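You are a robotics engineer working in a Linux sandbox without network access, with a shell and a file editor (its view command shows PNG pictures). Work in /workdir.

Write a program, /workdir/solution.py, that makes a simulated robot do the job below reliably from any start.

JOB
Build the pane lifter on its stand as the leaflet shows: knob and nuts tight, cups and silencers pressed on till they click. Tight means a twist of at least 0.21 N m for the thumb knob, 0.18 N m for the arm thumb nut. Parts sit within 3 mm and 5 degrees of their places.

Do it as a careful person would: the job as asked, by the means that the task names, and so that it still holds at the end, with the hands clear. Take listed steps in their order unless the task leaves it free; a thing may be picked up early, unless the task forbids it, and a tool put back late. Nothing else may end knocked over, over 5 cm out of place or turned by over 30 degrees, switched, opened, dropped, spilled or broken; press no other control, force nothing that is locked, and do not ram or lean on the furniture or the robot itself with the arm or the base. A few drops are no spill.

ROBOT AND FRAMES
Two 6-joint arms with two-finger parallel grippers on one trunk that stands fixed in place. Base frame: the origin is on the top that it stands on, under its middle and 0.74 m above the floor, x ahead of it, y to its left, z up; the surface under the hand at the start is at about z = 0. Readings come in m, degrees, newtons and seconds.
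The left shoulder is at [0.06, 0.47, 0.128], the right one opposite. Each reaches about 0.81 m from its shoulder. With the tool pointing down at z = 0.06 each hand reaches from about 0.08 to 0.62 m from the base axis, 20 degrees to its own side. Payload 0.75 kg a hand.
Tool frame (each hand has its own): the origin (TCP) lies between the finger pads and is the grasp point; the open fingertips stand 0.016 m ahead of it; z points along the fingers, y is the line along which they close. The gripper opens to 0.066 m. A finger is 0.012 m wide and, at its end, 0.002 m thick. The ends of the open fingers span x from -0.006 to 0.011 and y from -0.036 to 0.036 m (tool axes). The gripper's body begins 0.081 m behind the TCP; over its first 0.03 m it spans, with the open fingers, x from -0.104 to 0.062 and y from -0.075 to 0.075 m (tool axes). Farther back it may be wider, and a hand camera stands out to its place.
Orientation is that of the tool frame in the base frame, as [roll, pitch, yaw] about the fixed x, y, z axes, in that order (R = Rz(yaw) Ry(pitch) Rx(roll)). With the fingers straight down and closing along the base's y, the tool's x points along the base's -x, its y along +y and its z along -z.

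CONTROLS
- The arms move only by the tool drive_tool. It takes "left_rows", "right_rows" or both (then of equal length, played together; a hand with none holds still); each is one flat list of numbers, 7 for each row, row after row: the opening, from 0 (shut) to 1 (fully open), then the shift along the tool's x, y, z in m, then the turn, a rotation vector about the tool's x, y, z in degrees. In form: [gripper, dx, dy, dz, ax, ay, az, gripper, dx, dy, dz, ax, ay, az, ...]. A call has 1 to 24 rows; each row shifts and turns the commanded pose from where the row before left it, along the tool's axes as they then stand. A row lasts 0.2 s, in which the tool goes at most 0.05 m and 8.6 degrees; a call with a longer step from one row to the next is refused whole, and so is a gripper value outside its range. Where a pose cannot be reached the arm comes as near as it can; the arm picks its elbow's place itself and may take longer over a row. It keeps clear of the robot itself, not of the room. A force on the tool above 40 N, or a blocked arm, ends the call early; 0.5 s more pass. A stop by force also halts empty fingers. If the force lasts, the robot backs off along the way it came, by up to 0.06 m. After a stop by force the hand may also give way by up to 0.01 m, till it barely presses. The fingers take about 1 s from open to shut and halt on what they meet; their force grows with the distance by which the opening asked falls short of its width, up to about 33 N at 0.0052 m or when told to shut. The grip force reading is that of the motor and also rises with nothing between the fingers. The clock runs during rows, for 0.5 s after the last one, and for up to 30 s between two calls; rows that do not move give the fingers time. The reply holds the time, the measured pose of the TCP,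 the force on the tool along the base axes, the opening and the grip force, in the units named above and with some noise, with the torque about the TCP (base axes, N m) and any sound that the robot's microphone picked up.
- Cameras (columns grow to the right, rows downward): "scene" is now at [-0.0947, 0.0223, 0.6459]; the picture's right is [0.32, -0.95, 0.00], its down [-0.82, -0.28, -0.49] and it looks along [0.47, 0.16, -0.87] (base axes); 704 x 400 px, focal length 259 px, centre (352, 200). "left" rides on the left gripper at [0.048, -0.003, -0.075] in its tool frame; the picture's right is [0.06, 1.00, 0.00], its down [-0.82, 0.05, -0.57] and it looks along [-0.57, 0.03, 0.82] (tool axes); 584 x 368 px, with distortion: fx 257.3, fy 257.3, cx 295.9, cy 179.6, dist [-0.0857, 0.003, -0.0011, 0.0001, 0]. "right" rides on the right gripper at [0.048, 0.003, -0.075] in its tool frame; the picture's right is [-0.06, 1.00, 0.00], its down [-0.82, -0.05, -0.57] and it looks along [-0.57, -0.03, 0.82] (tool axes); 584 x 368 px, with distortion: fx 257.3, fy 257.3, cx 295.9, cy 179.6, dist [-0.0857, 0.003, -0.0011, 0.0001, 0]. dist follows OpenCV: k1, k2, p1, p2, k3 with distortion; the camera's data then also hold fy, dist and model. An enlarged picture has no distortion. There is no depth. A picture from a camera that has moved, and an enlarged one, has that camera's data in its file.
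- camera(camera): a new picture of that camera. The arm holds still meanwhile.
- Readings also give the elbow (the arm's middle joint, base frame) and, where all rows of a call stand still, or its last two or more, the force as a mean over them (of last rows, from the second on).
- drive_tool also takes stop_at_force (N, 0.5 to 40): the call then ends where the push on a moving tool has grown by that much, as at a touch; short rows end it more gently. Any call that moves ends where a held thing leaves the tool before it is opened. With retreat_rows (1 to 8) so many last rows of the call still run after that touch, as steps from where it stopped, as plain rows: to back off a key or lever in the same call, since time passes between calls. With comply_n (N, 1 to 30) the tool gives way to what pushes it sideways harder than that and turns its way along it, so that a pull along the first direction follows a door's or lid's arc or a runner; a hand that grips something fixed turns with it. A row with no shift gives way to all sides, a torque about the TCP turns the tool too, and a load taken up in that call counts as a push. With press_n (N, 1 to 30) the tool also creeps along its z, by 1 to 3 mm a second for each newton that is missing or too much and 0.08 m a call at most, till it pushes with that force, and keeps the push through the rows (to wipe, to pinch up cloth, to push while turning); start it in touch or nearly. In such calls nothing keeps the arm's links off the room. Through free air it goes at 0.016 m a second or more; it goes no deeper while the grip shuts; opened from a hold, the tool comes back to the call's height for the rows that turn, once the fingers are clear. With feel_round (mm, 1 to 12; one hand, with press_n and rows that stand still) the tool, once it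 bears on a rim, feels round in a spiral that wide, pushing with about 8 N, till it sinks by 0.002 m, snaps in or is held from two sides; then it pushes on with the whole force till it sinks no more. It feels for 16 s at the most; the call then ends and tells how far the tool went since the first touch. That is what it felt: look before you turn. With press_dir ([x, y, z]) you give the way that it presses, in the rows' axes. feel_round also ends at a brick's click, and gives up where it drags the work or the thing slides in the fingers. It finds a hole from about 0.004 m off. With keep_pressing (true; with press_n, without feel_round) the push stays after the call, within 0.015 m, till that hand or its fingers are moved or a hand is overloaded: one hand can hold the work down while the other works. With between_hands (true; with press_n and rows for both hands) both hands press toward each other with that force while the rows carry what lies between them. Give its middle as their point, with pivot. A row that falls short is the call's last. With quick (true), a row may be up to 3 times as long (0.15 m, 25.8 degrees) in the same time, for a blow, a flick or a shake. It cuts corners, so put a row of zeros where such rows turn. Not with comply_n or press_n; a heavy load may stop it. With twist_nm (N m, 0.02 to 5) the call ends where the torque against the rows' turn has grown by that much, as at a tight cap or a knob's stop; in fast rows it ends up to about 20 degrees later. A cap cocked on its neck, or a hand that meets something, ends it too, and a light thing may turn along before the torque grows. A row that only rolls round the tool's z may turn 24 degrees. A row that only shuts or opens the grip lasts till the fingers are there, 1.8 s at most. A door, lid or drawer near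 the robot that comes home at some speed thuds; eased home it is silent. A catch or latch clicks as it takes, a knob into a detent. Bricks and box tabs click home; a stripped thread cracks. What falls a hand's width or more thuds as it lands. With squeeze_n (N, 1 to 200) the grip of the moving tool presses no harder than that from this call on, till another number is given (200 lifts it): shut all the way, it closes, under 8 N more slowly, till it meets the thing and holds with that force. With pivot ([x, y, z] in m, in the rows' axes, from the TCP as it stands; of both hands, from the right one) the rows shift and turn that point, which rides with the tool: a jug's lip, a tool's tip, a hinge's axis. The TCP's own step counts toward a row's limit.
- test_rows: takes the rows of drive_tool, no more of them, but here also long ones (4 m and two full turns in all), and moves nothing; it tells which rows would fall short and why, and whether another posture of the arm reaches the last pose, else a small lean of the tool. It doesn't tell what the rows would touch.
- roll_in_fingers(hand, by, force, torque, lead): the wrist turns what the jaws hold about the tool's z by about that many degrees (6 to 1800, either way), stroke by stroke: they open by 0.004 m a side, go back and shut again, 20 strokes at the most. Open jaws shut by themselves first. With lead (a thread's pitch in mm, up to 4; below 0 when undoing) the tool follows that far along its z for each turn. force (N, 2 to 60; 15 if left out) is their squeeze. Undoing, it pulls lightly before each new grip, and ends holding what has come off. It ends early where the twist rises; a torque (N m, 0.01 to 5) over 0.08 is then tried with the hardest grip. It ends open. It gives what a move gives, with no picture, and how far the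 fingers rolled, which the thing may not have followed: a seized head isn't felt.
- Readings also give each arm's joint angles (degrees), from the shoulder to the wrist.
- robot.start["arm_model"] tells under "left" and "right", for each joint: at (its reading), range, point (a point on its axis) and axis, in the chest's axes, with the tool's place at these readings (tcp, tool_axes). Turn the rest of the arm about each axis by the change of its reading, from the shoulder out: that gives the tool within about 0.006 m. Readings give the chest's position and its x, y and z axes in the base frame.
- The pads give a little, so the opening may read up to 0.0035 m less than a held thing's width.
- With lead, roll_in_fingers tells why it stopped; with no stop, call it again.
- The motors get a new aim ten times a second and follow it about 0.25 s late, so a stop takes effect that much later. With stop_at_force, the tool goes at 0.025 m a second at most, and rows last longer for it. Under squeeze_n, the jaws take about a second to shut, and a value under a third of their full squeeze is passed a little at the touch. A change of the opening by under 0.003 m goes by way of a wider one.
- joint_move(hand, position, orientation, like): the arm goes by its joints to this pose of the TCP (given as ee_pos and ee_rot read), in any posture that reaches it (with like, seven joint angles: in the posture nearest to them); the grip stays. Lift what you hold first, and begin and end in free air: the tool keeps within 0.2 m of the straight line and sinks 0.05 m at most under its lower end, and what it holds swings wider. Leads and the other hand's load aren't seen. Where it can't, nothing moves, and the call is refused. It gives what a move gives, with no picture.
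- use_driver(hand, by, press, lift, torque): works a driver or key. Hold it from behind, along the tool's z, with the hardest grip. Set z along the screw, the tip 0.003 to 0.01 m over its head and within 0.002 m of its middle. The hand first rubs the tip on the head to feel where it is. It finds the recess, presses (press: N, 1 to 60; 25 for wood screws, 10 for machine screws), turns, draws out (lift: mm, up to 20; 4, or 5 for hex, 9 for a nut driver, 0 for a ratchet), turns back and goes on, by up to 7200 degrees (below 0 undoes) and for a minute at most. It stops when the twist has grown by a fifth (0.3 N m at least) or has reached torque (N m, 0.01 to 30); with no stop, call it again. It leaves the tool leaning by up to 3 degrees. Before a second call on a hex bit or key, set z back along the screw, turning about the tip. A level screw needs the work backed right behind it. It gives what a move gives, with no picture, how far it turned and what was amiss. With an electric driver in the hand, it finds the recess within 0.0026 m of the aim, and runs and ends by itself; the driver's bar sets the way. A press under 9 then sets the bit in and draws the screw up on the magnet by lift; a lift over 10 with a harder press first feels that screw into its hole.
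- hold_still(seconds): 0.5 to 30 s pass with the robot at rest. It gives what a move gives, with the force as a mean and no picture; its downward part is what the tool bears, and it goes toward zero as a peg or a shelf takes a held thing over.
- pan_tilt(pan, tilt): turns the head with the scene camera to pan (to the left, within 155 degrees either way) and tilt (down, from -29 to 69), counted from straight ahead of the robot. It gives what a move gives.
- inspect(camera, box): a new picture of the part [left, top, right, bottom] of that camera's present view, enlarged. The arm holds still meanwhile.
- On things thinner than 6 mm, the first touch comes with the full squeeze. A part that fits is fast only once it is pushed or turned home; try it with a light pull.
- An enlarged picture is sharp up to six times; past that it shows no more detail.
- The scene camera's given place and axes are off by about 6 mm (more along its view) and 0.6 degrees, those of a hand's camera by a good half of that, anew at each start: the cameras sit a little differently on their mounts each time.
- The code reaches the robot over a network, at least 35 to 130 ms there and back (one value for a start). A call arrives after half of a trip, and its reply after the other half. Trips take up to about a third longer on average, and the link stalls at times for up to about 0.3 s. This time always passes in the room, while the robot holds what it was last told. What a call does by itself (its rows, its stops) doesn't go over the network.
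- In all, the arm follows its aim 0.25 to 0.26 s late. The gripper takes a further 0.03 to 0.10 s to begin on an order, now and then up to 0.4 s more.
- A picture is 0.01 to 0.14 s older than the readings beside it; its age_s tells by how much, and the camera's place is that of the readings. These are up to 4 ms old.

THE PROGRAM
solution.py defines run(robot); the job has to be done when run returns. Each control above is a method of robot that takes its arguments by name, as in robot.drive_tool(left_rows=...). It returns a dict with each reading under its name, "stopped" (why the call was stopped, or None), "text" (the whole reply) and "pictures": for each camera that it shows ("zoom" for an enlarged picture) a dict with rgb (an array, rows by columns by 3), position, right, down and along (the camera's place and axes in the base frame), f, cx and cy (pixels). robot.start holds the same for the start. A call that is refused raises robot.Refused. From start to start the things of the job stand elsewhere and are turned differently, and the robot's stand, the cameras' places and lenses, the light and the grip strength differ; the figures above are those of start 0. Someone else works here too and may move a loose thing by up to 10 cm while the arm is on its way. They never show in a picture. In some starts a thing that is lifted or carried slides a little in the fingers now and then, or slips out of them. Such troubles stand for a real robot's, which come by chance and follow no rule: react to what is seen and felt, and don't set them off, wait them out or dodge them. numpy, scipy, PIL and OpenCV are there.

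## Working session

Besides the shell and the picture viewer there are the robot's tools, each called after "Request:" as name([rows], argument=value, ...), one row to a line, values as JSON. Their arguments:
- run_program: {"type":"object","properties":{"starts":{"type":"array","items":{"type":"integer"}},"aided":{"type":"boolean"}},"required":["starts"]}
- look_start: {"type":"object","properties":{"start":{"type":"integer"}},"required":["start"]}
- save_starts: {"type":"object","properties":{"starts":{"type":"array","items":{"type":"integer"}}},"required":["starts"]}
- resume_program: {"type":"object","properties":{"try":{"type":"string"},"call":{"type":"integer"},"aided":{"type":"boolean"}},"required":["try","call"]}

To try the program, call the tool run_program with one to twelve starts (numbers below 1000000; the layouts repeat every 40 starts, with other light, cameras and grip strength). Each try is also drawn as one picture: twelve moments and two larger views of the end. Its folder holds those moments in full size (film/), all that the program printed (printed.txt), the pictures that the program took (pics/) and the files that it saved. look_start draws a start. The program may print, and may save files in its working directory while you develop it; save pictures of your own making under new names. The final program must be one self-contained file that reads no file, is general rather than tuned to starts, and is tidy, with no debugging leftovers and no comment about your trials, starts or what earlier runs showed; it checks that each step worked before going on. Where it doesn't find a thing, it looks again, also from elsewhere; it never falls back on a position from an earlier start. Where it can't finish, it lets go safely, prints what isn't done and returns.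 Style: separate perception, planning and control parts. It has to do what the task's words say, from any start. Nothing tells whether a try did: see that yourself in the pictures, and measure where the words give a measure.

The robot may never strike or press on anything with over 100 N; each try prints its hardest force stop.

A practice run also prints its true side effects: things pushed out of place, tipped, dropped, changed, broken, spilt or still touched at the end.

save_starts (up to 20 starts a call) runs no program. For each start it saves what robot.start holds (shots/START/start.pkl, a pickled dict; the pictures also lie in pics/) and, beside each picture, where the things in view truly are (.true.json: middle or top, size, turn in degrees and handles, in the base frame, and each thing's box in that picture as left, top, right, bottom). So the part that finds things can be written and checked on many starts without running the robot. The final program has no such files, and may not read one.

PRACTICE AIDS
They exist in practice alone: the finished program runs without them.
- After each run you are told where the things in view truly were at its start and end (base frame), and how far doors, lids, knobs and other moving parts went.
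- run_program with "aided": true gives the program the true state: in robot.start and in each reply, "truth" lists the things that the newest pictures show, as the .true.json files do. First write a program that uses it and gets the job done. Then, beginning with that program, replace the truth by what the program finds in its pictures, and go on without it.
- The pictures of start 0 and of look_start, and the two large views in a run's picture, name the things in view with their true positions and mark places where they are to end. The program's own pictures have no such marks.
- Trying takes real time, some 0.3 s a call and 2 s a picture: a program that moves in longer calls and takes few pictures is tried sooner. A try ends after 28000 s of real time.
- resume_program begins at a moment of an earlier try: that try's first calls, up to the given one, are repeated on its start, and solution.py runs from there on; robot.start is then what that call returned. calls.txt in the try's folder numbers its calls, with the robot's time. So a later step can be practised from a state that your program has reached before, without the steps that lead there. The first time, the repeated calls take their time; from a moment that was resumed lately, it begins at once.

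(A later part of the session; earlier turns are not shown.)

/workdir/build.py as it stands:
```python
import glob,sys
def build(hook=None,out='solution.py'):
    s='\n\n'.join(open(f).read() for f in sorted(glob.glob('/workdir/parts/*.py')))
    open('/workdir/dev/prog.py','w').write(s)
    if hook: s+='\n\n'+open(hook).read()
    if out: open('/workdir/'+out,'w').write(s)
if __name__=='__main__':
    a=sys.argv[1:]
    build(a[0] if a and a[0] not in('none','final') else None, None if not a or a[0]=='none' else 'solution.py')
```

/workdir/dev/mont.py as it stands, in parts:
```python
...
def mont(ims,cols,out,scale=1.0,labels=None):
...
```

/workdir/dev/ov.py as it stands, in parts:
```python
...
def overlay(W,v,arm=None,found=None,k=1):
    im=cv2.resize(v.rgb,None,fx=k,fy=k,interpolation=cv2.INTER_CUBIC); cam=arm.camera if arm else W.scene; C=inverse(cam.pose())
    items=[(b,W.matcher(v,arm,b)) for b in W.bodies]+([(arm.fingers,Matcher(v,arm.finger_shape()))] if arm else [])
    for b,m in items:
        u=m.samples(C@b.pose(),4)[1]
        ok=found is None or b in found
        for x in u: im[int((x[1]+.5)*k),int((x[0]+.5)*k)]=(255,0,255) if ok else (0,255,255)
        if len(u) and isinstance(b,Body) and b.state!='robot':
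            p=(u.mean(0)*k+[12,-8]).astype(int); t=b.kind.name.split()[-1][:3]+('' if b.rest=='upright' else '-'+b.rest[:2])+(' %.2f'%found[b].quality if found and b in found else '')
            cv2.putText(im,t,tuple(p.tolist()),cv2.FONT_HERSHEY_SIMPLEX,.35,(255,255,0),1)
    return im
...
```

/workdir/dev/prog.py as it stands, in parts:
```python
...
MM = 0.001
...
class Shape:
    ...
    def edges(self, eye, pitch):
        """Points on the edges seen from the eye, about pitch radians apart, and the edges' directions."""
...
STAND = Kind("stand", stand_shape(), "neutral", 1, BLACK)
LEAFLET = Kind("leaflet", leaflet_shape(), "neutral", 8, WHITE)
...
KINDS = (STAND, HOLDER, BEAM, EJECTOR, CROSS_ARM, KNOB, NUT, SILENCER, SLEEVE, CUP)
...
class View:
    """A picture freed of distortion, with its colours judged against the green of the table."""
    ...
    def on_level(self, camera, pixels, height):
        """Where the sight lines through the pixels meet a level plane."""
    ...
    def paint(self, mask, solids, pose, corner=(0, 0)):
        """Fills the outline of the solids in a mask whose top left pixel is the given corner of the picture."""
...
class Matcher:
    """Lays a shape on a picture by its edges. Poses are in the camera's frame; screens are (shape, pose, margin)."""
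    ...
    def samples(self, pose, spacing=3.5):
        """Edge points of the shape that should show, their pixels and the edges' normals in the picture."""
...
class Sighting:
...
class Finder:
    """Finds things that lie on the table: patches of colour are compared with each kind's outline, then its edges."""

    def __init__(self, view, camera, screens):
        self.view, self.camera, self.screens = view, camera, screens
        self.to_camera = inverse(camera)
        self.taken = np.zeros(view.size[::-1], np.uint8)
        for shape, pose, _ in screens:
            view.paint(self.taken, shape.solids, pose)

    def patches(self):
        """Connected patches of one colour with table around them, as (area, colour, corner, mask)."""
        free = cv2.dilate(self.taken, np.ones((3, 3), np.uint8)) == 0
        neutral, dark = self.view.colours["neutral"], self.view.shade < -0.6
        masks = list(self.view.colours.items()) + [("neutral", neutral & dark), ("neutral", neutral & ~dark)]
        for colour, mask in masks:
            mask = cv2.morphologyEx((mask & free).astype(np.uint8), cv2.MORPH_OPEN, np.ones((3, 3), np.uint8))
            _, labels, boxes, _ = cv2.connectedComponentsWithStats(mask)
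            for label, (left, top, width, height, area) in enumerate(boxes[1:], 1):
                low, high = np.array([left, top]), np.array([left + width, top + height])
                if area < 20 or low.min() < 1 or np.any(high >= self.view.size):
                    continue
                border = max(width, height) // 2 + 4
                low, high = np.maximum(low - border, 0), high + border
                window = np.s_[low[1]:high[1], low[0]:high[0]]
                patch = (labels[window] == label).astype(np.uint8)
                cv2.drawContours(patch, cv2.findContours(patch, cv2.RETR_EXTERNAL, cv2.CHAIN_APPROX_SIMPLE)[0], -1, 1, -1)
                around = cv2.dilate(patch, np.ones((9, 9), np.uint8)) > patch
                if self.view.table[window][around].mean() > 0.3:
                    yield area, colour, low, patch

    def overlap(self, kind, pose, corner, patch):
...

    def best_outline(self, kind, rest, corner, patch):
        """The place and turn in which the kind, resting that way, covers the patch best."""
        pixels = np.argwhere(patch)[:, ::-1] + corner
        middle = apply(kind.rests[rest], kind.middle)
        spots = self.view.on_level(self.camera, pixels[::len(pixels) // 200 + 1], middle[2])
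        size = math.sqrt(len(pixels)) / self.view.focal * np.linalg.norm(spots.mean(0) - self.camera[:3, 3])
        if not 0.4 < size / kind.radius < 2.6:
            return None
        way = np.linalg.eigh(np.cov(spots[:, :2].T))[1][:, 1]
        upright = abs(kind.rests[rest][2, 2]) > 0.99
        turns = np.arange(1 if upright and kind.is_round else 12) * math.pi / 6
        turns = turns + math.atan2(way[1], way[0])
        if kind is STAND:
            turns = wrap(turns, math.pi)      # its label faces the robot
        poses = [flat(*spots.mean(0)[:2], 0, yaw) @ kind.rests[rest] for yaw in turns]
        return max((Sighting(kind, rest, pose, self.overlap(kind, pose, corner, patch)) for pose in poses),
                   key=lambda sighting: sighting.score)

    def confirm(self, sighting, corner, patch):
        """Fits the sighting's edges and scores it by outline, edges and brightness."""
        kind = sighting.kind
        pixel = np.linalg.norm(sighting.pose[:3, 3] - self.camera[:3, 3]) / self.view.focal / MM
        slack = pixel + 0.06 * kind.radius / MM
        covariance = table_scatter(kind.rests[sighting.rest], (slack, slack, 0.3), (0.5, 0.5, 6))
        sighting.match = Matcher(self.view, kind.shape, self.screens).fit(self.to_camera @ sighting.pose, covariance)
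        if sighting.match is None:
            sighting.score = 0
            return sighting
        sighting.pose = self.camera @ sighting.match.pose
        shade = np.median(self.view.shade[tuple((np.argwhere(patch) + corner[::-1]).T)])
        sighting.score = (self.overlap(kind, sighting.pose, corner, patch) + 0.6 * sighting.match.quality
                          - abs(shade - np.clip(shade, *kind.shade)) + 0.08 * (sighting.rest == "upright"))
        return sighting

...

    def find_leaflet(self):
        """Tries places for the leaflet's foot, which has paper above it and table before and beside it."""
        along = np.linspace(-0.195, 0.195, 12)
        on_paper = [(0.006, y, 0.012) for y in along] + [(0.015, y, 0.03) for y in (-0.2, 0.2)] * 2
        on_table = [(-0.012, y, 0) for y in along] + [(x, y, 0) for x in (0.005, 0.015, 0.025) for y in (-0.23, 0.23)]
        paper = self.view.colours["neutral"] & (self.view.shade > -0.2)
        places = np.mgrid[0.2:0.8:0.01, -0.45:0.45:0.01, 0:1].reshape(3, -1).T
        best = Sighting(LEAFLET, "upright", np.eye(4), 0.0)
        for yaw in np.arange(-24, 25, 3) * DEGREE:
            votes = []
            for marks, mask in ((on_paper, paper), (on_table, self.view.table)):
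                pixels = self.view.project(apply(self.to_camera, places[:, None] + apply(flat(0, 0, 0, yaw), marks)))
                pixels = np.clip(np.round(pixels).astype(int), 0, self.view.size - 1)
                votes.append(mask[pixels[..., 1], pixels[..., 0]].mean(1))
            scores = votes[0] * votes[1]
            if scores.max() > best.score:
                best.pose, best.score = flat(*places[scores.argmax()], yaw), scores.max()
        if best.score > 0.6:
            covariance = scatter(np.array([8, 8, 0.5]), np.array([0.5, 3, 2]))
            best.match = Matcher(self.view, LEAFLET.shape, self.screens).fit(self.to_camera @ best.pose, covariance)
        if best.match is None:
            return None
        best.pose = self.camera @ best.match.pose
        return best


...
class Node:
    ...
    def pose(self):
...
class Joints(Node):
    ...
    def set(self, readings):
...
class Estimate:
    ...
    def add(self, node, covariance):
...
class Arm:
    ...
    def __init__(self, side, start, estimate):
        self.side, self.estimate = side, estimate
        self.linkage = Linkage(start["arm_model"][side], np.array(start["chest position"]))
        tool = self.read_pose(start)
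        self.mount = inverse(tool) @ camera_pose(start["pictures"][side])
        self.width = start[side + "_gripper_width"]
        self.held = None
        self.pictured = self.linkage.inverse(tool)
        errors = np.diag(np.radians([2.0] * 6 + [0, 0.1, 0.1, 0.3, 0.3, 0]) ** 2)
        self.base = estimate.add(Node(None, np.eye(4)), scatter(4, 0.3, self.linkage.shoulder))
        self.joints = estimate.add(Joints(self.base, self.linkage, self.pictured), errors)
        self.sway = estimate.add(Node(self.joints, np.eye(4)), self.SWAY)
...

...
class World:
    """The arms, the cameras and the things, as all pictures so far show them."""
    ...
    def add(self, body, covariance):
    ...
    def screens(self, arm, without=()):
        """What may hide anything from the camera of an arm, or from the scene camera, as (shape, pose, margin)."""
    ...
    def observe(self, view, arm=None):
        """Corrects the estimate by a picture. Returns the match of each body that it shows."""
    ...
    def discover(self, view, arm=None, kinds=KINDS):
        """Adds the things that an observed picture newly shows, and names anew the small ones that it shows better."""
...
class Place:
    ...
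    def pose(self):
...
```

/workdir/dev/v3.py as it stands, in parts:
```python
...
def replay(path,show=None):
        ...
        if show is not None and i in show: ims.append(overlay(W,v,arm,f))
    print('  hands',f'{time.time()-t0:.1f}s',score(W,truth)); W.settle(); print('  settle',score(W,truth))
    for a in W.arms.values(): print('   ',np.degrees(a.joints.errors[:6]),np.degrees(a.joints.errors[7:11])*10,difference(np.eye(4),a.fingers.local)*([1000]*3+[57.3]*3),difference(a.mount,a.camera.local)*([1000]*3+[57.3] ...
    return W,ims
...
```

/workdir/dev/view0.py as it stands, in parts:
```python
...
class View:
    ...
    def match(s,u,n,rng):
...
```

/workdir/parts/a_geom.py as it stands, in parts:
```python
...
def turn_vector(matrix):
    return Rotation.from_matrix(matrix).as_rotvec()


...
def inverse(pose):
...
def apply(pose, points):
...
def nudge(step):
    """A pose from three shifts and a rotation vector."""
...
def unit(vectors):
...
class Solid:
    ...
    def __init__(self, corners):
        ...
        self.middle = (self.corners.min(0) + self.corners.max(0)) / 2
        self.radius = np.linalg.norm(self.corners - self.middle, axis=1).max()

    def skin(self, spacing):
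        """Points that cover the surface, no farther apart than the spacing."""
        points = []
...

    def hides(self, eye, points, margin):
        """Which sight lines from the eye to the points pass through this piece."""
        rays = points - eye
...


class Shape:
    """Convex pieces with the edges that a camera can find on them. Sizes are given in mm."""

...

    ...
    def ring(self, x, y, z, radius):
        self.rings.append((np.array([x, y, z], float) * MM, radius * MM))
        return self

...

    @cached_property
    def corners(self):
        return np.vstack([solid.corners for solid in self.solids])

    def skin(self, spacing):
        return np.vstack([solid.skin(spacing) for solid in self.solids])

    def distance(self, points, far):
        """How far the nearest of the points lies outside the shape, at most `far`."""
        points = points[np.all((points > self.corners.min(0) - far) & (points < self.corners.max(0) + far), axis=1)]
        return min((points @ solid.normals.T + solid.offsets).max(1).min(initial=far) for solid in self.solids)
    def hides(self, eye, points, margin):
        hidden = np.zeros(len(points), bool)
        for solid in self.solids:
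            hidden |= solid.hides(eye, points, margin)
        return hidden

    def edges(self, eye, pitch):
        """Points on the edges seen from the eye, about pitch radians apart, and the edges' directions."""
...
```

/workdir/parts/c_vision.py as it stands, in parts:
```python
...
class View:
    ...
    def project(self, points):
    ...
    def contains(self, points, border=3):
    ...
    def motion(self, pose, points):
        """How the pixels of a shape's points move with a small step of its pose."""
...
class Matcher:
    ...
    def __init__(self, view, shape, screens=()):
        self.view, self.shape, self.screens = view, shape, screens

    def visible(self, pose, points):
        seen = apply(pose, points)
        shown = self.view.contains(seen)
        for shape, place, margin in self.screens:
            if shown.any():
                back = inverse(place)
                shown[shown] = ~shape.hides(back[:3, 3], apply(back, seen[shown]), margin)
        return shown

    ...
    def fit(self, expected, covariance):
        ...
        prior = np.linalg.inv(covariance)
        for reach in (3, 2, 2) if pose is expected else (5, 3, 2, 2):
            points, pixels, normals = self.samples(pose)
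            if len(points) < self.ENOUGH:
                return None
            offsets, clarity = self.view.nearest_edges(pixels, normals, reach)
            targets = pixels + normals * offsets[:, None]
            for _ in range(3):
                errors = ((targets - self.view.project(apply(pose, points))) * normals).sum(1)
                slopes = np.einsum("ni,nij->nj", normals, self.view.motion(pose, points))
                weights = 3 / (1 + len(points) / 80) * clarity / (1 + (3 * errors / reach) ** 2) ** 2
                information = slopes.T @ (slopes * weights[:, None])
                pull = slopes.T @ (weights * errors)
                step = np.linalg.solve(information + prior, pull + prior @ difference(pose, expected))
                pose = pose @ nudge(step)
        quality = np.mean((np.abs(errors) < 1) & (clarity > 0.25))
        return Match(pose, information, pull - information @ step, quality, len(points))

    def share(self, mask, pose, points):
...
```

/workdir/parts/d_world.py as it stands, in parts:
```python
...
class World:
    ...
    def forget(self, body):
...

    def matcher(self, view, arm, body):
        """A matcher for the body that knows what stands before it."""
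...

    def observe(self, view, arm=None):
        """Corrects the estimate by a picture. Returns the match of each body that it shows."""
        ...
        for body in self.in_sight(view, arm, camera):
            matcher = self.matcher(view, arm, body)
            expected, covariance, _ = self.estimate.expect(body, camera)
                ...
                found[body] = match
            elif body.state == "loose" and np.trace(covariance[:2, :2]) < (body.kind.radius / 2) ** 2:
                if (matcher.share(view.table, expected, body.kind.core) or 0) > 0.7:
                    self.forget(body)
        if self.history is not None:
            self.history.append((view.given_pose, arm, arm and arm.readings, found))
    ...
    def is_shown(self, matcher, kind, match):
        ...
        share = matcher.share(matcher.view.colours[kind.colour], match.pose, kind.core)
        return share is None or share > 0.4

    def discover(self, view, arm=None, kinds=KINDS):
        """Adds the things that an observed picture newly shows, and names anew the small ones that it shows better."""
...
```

View /workdir/pics/b.png

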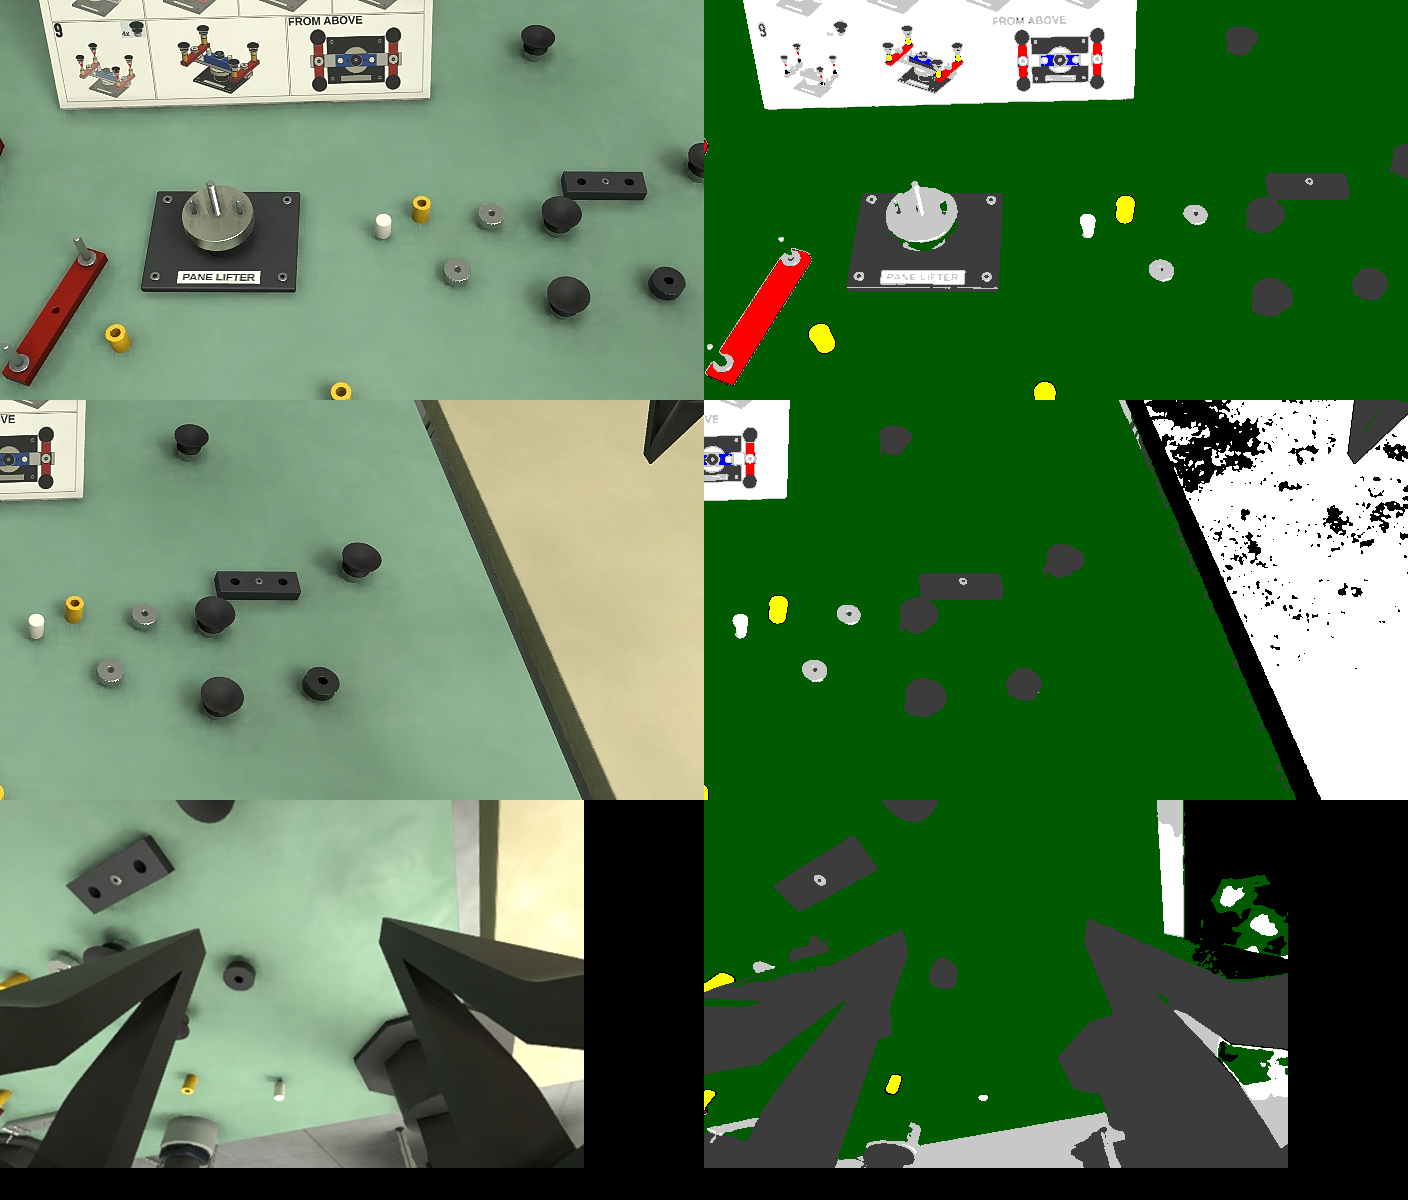

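```bash
cd /workdir && cat > dev/v4.py <<'E'
from ov import *
S,log=pickle.load(open('/workdir/runs/032_start%s/log.pkl'%sys.argv[1],'rb')); W=World(S)
v=View(log[0][2]['pictures']['scene']); W.observe(v); W.discover(v,kinds=[LEAFLET]); W.discover(v,kinds=[STAND])
v=View(log[int(sys.argv[2])][2]['pictures']['zoom']); W.observe(v)
F=Finder(v,W.scene.pose(),W.screens(None)); ims=[]; labs=[]; seen=set()
for area,colour,corner,patch in F.patches():
    if (area,*corner) in seen: continue
    seen.add((area,*corner))
    gs=[F.best_outline(k,r,corner,patch) for k in KINDS if k.colour==colour for r in k.rests]; gs=[g for g in gs if g and g.score>.4]
    out=[]
    for g in gs:
        i0=g.score; F.confirm(g,corner,patch)
        if g.match: out.append((g.score,g,i0,F.overlap(g.kind,g.pose,corner,patch)))
    out.sort(key=lambda o:-o[0])
    up=[o for o in out if o[1].rest=='upright'][:1]
    if not up: continue
    for o in up+[o for o in out if o is not up[0]][:1]:
        g=o[1]; k=5; c=(np.argwhere(patch).mean(0)[::-1]+corner).astype(int)-32; c=np.clip(c,0,v.size-64)
        im=cv2.resize(v.rgb[c[1]:c[1]+64,c[0]:c[0]+64],None,fx=3,fy=3,interpolation=cv2.INTER_CUBIC)
        for x in Matcher(v,g.kind.shape).samples(g.match.pose,2)[1]:
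            p=((x-c+.5)*3).astype(int)
            if 0<=p.min() and p.max()<192: im[p[1],p[0]]=(255,0,255)
        ims.append(im); labs.append(f'{g.kind.name[-6:]} {g.rest[:3]} i{o[2]:.2f}>{o[3]:.2f}\nq{g.match.quality:.2f} n{g.match.points} s{g.score:.2f}')
mont(ims,8,'/workdir/pics/b.png',1,labs)
E
python3 dev/v4.py 0 3
```

```text
(no output)
```

View /workdir/pics/b.png

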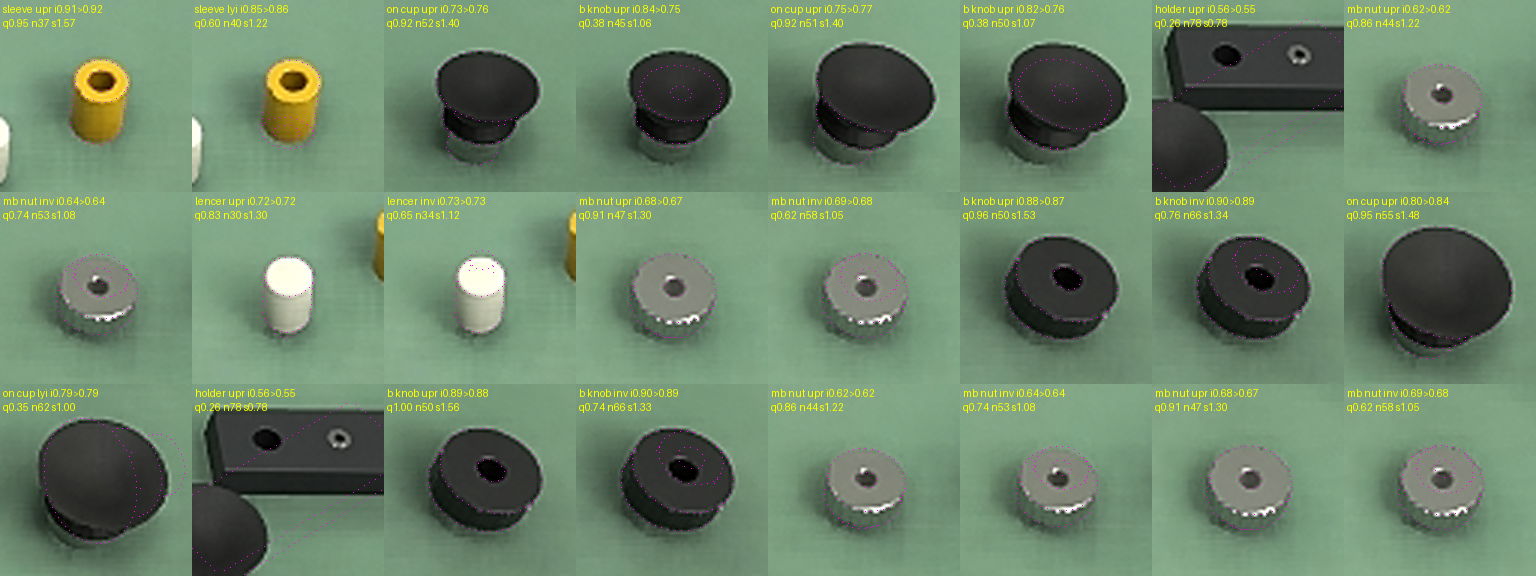

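```bash
cd /workdir && python3 - <<'E'
p='/workdir/parts/c_vision.py'; s=open(p).read()
a=s.index("    def patches(self):"); b=s.index("    def best_outline(")
s=s[:a]+'''    def masks(self):
        """The masks of each colour. Dark things are also taken alone, and parted where they only touch."""
        free = cv2.dilate(self.taken, np.ones((3, 3), np.uint8)) == 0
        neutral, dark = self.view.colours["neutral"], self.view.shade < -0.6
        pixel = self.camera[2, 3] / self.view.focal / max(-self.camera[2, 2], 0.5)
        masks = [(colour, mask, 0) for colour, mask in self.view.colours.items()]
        masks += [("neutral", neutral & ~dark, 0), ("neutral", neutral & dark, 0), ("neutral", neutral & dark, 20 * MM),
                  ("yellow", self.view.colours["yellow"], 12 * MM)]
        for colour, mask, neck in masks:
            disc = cv2.getStructuringElement(cv2.MORPH_ELLIPSE, (int(np.clip(neck / pixel / 2, 1, 20)) * 2 + 1,) * 2)
            yield colour, cv2.morphologyEx((mask & free).astype(np.uint8), cv2.MORPH_OPEN, disc)

    def patches(self):
        """Connected patches of one colour with table around them, as (colour, corner, mask)."""
        for colour, mask in self.masks():
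            _, labels, boxes, _ = cv2.connectedComponentsWithStats(mask)
            for label, (left, top, width, height, area) in enumerate(boxes[1:], 1):
                low, high = np.array([left, top]), np.array([left + width, top + height])
                if area < 40 or low.min() < 1 or np.any(high >= self.view.size):
                    continue
                border = max(width, height) // 2 + 4
                low, high = np.maximum(low - border, 0), high + border
                window = np.s_[low[1]:high[1], low[0]:high[0]]
                patch = (labels[window] == label).astype(np.uint8)
                cv2.drawContours(patch, cv2.findContours(patch, cv2.RETR_EXTERNAL, cv2.CHAIN_APPROX_SIMPLE)[0], -1, 1, -1)
                around = cv2.dilate(patch, np.ones((9, 9), np.uint8)) > patch
                if self.view.table[window][around].mean() > 0.3 and self.taken[window][patch > 0].mean() < 0.5:
                    yield colour, low, patch

    def overlap(self, kind, pose, corner, patch):
        """How well the kind's outline covers the patch. Its bare metal may mirror the table, so that does not count."""
        pose = self.to_camera @ pose
        painted = self.view.paint(np.zeros_like(patch), kind.shape.solids[:kind.painted], pose, corner)
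        bare = self.view.paint(np.zeros_like(patch), kind.shape.solids[kind.painted:], pose, corner) & patch
        return ((painted | bare) & patch).sum() / (painted | patch).sum()

'''+s[b:]
s=s.replace('''        turns = np.arange(1 if upright and kind.is_round else 12) * math.pi / 6
''','''        turns = np.arange(1 if upright and kind.is_round else 6 if upright else 12) * math.pi / 6
''')
a=s.index("        shade = np.median(self.view.shade[tuple"); b=s.index("    def find_leaflet(")
s=s[:a]+'''        sighting.score = (sighting.match.quality + 0.6 * self.overlap(kind, sighting.pose, corner, patch)
                          + 0.12 * (sighting.rest == "upright"))
        return sighting

    def name(self, kinds, corner, patch):
        """The best sighting for a patch. Other rests are tried only where nothing upright fits it well."""
        shade = np.median(self.view.shade[tuple((np.argwhere(patch) + corner[::-1]).T)])
        kinds = [kind for kind in kinds if kind.shade[0] - 0.15 < shade < kind.shade[1] + 0.15]
        best = Sighting(None, None, None, 0.0)
        for upright in (True, False):
            guesses = [self.best_outline(kind, rest, corner, patch)
                       for kind in kinds for rest in kind.rests if (rest == "upright") == upright]
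            guesses = sorted((guess for guess in guesses if guess and guess.score > 0.45), key=lambda guess: -guess.score)
            best = max([best] + [self.confirm(guess, corner, patch) for guess in guesses[:6]], key=lambda one: one.score)
            if best.score > self.SURE:
                break
        return best

    def find(self, kinds, wanted):
        """Sightings of the given kinds whose places pass the test `wanted`."""
        found, unsure = [], []

        def claim(sighting):
            outline = self.view.paint(np.zeros_like(self.taken), sighting.kind.shape.solids, sighting.match.pose)
            if self.taken[outline > 0].mean() < 0.4:
                self.taken |= outline
                found.append(sighting)

        for colour, corner, patch in self.patches():
            if wanted(self.view.on_level(self.camera, np.argwhere(patch).mean(0)[::-1] + corner, 10 * MM)[0]):
                sighting = self.name([kind for kind in kinds if kind.colour == colour], corner, patch)
                if sighting.score > self.SURE:
                    claim(sighting)
                elif sighting.score > self.LIKELY:
                    unsure.append(sighting)
        for sighting in sorted(unsure, key=lambda one: -one.score):
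            claim(sighting)
        return found

'''+s[b:]
s=s.replace('''then its edges."""

    def __init__(self, view, camera, screens):''','''then its edges."""

    SURE, LIKELY = 1.33, 1.05

    def __init__(self, view, camera, screens):''')
open(p,'w').write(s)
E
python3 build.py; sed -i "s/^    for a in W.arms.values(): print/    if 0: print/; s/print('  hands',f'{time.time()-t0:.1f}s',score(W,truth)); W.settle(); print('  settle',/W.settle(); print(f'  hands {time.time()-t0:.1f}s',/" dev/v3.py;  python3 dev/v3.py 0,6,8 > /tmp/a & python3 dev/v3.py 11,15,18 >/tmp/b; wait; cat /tmp/a /tmp/b; python3 -m cProfile -s cumtime dev/v3.py 0 | grep prog.py | head -24 | cut -c1-130
```

```text
0
  scene 16.4s n15 err 7.9/11.4 minscore 1.17 miss suction cup [ 377. -208.]; false thumb knob,upright 1.10 [ 416.7 -289.9]; false suction cup,upright 1.54 [ 440.4 -373. ] ['leaflet', 'stand']
  hands 49.1s n14 err 10.7/13.7 minscore 1.17 miss silencer [  90. -242.]; miss silencer [367. -30.]; false thumb knob,upright 1.10 [ 414.1 -289.9]; false suction cup,upright 1.54 [ 437.7 -372.8]; false thumb knob,upright 1.25 [ 416.3 -228.4]
6
  scene 13.6s n16 err 5.2/8.1 minscore 1.24 false suction cup,upright 1.60 [ 335.4 -319.7] ['leaflet', 'stand', 'holder']
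  hands 38.2s n15 err 6.5/9.8 minscore 1.24 miss silencer [183. 145.]; false suction cup,upright 1.60 [ 331.7 -317.3]
8
  scene 14.7s n16 err 8.9/13.6 minscore 1.29 false suction cup,upright 1.58 [ 346.  -135.7] ['leaflet', 'stand', 'holder']
  hands 32.6s n15 err 7.6/10.6 minscore 1.29 miss silencer [ 165. -183.]; false suction cup,upright 1.58 [ 344.1 -137.2]
11
  scene 17.0s n16 err 8.9/10.5 minscore 1.13 false suction cup,upright 1.49 [ 317.5 -458.3] ['leaflet', 'stand', 'holder']
  hands 36.8s n15 err 10.9/12.3 minscore 1.13 miss silencer [ 130. -300.]; false suction cup,upright 1.49 [ 317.9 -460.8]
15
  scene 15.9s n16 err 12.4/15.5 minscore 1.30 false suction cup,upright 1.64 [ 550.5 -269. ] ['leaflet', 'stand', 'holder']
  hands 36.0s n15 err 11.9/13.9 minscore 1.30 miss silencer [ 232. -266.]; false suction cup,upright 1.64 [ 552.6 -267.7]
18
  scene 13.6s n16 err 4.1/5.2 minscore 1.29 false suction cup,upright 1.61 [ 453.3 -412.8] ['leaflet', 'stand', 'holder']
  hands 44.3s n14 err 4.5/21.7 minscore 1.29 miss silencer [ 273. -489.]; miss silencer [ 162. -322.]; false thumb knob,lying 1.26 [ 491.5 -484.7]; false suction cup,upright 1.34 [ 452.3 -411.7]
      270    0.567    0.002   24.306    0.090 prog.py:631(fit)
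       21    0.004    0.000   19.070    0.908 prog.py:1113(discover)
       20    0.008    0.000   17.885    0.894 prog.py:767(find)
      120    0.028    0.000   17.098    0.142 prog.py:753(name)
      128    0.013    0.000   14.826    0.116 prog.py:738(confirm)
     1179    0.131    0.000   14.061    0.012 prog.py:597(samples)
       19    0.010    0.001   11.268    0.593 prog.py:1072(observe)
     1310    0.403    0.000    8.305    0.006 prog.py:588(visible)
    13986    0.311    0.000    8.219    0.001 prog.py:204(hides)
    54512    4.017    0.000    7.873    0.000 prog.py:138(hides)
      270    0.892    0.003    6.298    0.023 prog.py:606(search)
     1179    1.330    0.001    5.679    0.005 prog.py:210(edges)
        1    0.001    0.001    4.175    4.175 prog.py:1(<module>)
     3777    0.083    0.000    3.196    0.001 prog.py:67(difference)
      339    0.379    0.001    2.804    0.008 prog.py:927(update)
     3777    0.919    0.000    2.520    0.001 prog.py:28(turn_vector)
      588    0.132    0.000    2.173    0.004 prog.py:720(best_outline)
        1    0.006    0.006    1.939    1.939 prog.py:1141(settle)
       19    0.500    0.026    1.505    0.079 prog.py:477(__init__)
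       13    0.003    0.000    1.470    0.113 prog.py:258(__post_init__)
       77    0.257    0.003    1.452    0.019 prog.py:127(skin)
      908    0.591    0.001    1.439    0.002 prog.py:540(nearest_edges)
     2266    0.121    0.000    1.430    0.001 prog.py:713(overlap)
     2967    0.334    0.000    1.365    0.000 prog.py:522(motion)
```

```bash
cd /workdir && python3 - <<'E'
p='/workdir/parts/a_geom.py'; s=open(p).read()
s=s.replace('''    return Rotation.from_matrix(matrix).as_rotvec()
''','''    sine = np.array([matrix[2, 1] - matrix[1, 2], matrix[0, 2] - matrix[2, 0], matrix[1, 0] - matrix[0, 1]]) / 2
    angle = math.atan2(math.hypot(*sine), (matrix.trace() - 1) / 2)
    return sine / np.sinc(angle / math.pi) if angle < 3 else Rotation.from_matrix(matrix).as_rotvec()
''')
a=s.index("    def hides(self, eye, points, margin):\n        \"\"\"Which"); b=s.index("class Shape:")
s=s[:a]+'''    def hides(self, eye, rays, margin):
        """Which rays from the eye pass through this piece."""
        slope = self.normals @ rays.T
        slope[slope == 0] = 1e-12
        crossing = (margin - self.normals @ eye - self.offsets)[:, None] / slope
        return np.where(slope < 0, crossing, 0).max(0) < np.where(slope > 0, crossing, 1).min(0)


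def grazes(rays, balls):
    """Which rays from the origin (columns) pass through which balls (rows), each given as x, y, z and radius."""
    dots, lengths = balls[:, :3] @ rays.T, (rays * rays).sum(1)
    along = np.clip(dots / lengths, 0, 1)
    return along * (2 * dots - along * lengths) > (balls ** 2 @ (1, 1, 1, -1))[:, None]


def ball_around(points):
    middle = (points.min(0) + points.max(0)) / 2
    return np.r_[middle, np.linalg.norm(points - middle, axis=1).max() + 1 * MM]


'''+s[b:]
s=s.replace('''        self.radius = np.linalg.norm(self.corners - self.middle, axis=1).max()

    def skin''','''
    def skin''')
s=s.replace('''        hidden = np.zeros(len(points), bool)
        for solid in self.solids:
            hidden |= solid.hides(eye, points, margin)
        return hidden
''','''        """Which of the points the shape, grown by a margin, hides from the eye."""
        rays, hidden = points - eye, np.zeros(len(points), bool)
        for solid, near in zip(self.solids, grazes(rays, self.balls - np.append(eye, 0))):
            near &= ~hidden
            if near.any():
                hidden[near] = solid.hides(eye, rays[near], margin)
        return hidden
''')
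s=s.replace('''    def skin(self, spacing):
        return np.vstack([solid.skin''','''    @cached_property
    def ball(self):
        return ball_around(self.corners)

    @cached_property
    def balls(self):
        return np.array([ball_around(solid.corners) for solid in self.solids])

    def skin(self, spacing):
        return np.vstack([solid.skin''')
a=s.index("    def edges(self, eye, pitch):")
s=s[:a]+'''    def contours(self, eye):
        """The straight edges, and the lines along which the round sides turn away from the eye."""
        lines = list(self.lines)
        for x, y, z0, z1, r0, r1 in self.cones:
            cosine = (r0 + (r1 - r0) * (eye[2] - z0) / (z1 - z0)) / max(math.hypot(eye[0] - x, eye[1] - y), 1e-9)
            for side in (-1, 1) if abs(cosine) < 1 else ():
                angle = math.atan2(eye[1] - y, eye[0] - x) + side * math.acos(cosine)
                lines.append([(x + r * math.cos(angle), y + r * math.sin(angle), z) for z, r in ((z0, r0), (z1, r1))])
        return np.array(lines).reshape(-1, 2, 3)

    def edges(self, eye, pitch):
        """Points on the edges seen from the eye, about pitch radians apart, and the edges' directions."""
        starts, ends = self.contours(eye).transpose(1, 0, 2)
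        line, share = spread_out(np.minimum(np.linalg.norm(unit(ends - eye) - unit(starts - eye), axis=1) / pitch, 60))
        rings = np.array(self.rings).reshape(-1, 4)
        counts = np.minimum(2 * np.pi * rings[:, 3] / np.linalg.norm(rings[:, :3] - eye, axis=1) / pitch, 72)
        ring, turns = spread_out(counts * (counts >= 5))
        cos, sin = np.cos(2 * np.pi * turns), np.sin(2 * np.pi * turns)
        points = np.vstack([starts[line] + share[:, None] * (ends - starts)[line],
                            rings[ring, :3] + rings[ring, 3:] * np.array([cos, sin, 0 * cos]).T])
        tangents = np.vstack([unit(ends - starts)[line], np.array([-sin, cos, 0 * cos]).T])
        shown = ~self.hides(eye, points, -0.03 * MM)
        return points[shown], tangents[shown]
'''
s=s.replace("self.rings.append((np.array([x, y, z], float) * MM, radius * MM))","self.rings.append(np.array([x, y, z, radius]) * MM)")
s=s.replace('''def ball_around(points):''','''def spread_out(counts):
    """For so many samples on each of several edges: the edge of each sample, and how far along it lies (0 to 1)."""
    counts = counts.astype(int)
    edge = np.repeat(np.arange(len(counts)), counts)
    return edge, (np.arange(len(edge)) - (np.cumsum(counts) - counts)[edge] + 0.5) / counts[edge]


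def ball_around(points):''')
open(p,'w').write(s)

p='/workdir/parts/c_vision.py'; s=open(p).read()
s=s.replace('''        self.view, self.shape, self.screens = view, shape, screens

    def visible(self, pose, points):
        seen = apply(pose, points)
        shown = self.view.contains(seen)
        for shape, place, margin in self.screens:
            if shown.any():
                back = inverse(place)
''','''        self.view, self.shape, self.screens = view, shape, screens
        self.balls = np.array([(*apply(pose, screen.ball[:3]), screen.ball[3]) for screen, pose, _ in screens]).reshape(-1, 4)

    def visible(self, pose, points):
        seen = apply(pose, points)
        shown = self.view.contains(seen)
        for (shape, place, margin), near in zip(self.screens, grazes(seen, self.balls).any(1)):
            if near and shown.any():
                back = inverse(place)
''')
s=s.replace('''        for reach in (3, 2, 2) if pose is expected else (5, 3, 2, 2):
            points, pixels, normals = self.samples(pose)
            if len(points) < self.ENOUGH:
                return None
''','''        moved = math.inf
        for reach in (3, 2, 2) if pose is expected else (5, 3, 2, 2):
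            if moved > 1.5:
                points, first, normals = self.samples(pose)
                if len(points) < self.ENOUGH:
                    return None
            pixels = self.view.project(apply(pose, points))
''')
s=s.replace('''            for _ in range(3):
                errors = ((targets - self.view.project(apply(pose, points))) * normals).sum(1)
                slopes = np.einsum("ni,nij->nj", normals, self.view.motion(pose, points))
''','''            slopes = np.einsum("ni,nij->nj", normals, self.view.motion(pose, points))
            for _ in range(3):
                errors = ((targets - pixels) * normals).sum(1)
''')
s=s.replace('''                pose = pose @ nudge(step)
        quality''','''                pose = pose @ nudge(step)
                pixels = self.view.project(apply(pose, points))
            moved = np.abs(pixels - first).max()
        quality''')
open(p,'w').write(s)

p='/workdir/parts/d_world.py'; s=open(p).read()
a=s.index("    def matcher(self"); b=s.index("    def observe(self")
s=s[:a]+s[b:]
s=s.replace("matcher = self.matcher(view, arm, body)","matcher = Matcher(view, body.kind.shape, self.screens(arm, [body]))")
s=s.replace('''            elif body.state == "loose" and np.trace(covariance[:2, :2]) < (body.kind.radius / 2) ** 2:
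                if (matcher.share(view.table, expected, body.kind.core) or 0) > 0.7:
                    self.forget(body)
''','''            elif body.state == "loose" and self.is_gone(matcher, body.kind, match, expected, covariance):
                self.forget(body)
''')
s=s.replace('''    def discover(self''','''    def is_gone(self, matcher, kind, match, expected, covariance):
        """Whether the picture plainly shows bare table where a thing should be."""
        large = kind.radius * matcher.view.focal > 11 * np.linalg.norm(expected[:3, 3])
        known = np.trace(covariance[:2, :2]) < (kind.radius / 2) ** 2
        bare = (matcher.share(matcher.view.table, expected, kind.core) or 0) > 0.8
        return large and known and bare and match is not None and match.quality < 0.3

    def discover(self''')
s=s.replace("return share is None or share > 0.4","return share is None or share > (0.4 if match.quality < 0.7 else 0.1)")
open(p,'w').write(s)
E
sed -i 's/W.matcher(v,arm,b)/Matcher(v,b.kind.shape,W.screens(arm,[b]))/' dev/ov.py
python3 build.py; python3 -m cProfile -s tottime dev/v3.py 0 | head -26 | cut -c1-220; OMP_NUM_THREADS=1 OPENBLAS_NUM_THREADS=1 python3 dev/v3.py 0 | cut -c1-50; env | grep -i thread
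```

```text
0
  scene 9.0s n15 err 8.5/10.8 minscore 1.18 miss suction cup [ 377. -208.]; false suction cup,upright 1.56 [ 441.1 -371.8] ['leaflet', 'stand', 'holder']
  hands 25.3s n15 err 7.8/9.8 minscore 1.18 miss suction cup [ 377. -208.]; false suction cup,upright 1.56 [ 441.6 -373.6]
         2772116 function calls (2750626 primitive calls) in 30.627 seconds

   Ordered by: internal time

   ncalls  tottime  percall  cumtime  percall filename:lineno(function)
    71115    2.463    0.000    2.463    0.000 {method 'reduce' of 'numpy.ufunc' objects}
    31083    1.059    0.000    1.097    0.000 prog.py:60(apply)
      384    1.042    0.003    5.835    0.015 prog.py:626(search)
     4119    0.920    0.000    0.920    0.000 {remap}
     1369    0.900    0.001    2.244    0.002 prog.py:559(nearest_edges)
      384    0.778    0.002   14.982    0.039 prog.py:651(fit)
    18977    0.775    0.000    0.775    0.000 prog.py:529(project)
       19    0.677    0.036    1.698    0.089 prog.py:496(__init__)
    27038    0.667    0.000    0.667    0.000 {Rodrigues}
    67/65    0.567    0.008    0.578    0.009 {built-in method _imp.create_dynamic}
    18262    0.558    0.000    0.632    0.000 _methods.py:98(_clip)
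      308    0.532    0.002    1.337    0.004 prog.py:576(edge_maps)
      747    0.522    0.001    0.522    0.001 {method 'read' of '_io.BufferedReader' objects}
     7059    0.495    0.000    0.630    0.000 _index_tricks_impl.py:344(__getitem__)
       77    0.493    0.006    0.493    0.006 {method 'argsort' of 'numpy.ndarray' objects}
    41977    0.443    0.000    0.577    0.000 _twodim_base_impl.py:176(eye)
     4225    0.429    0.000    0.584    0.000 prog.py:139(hides)
      927    0.417    0.000    2.039    0.002 prog.py:244(edges)
0
  scene 5.9s n15 err 8.5/10.8 minscore 1.18 miss s
  hands 17.3s n15 err 7.8/9.8 minscore 1.18 miss s
```

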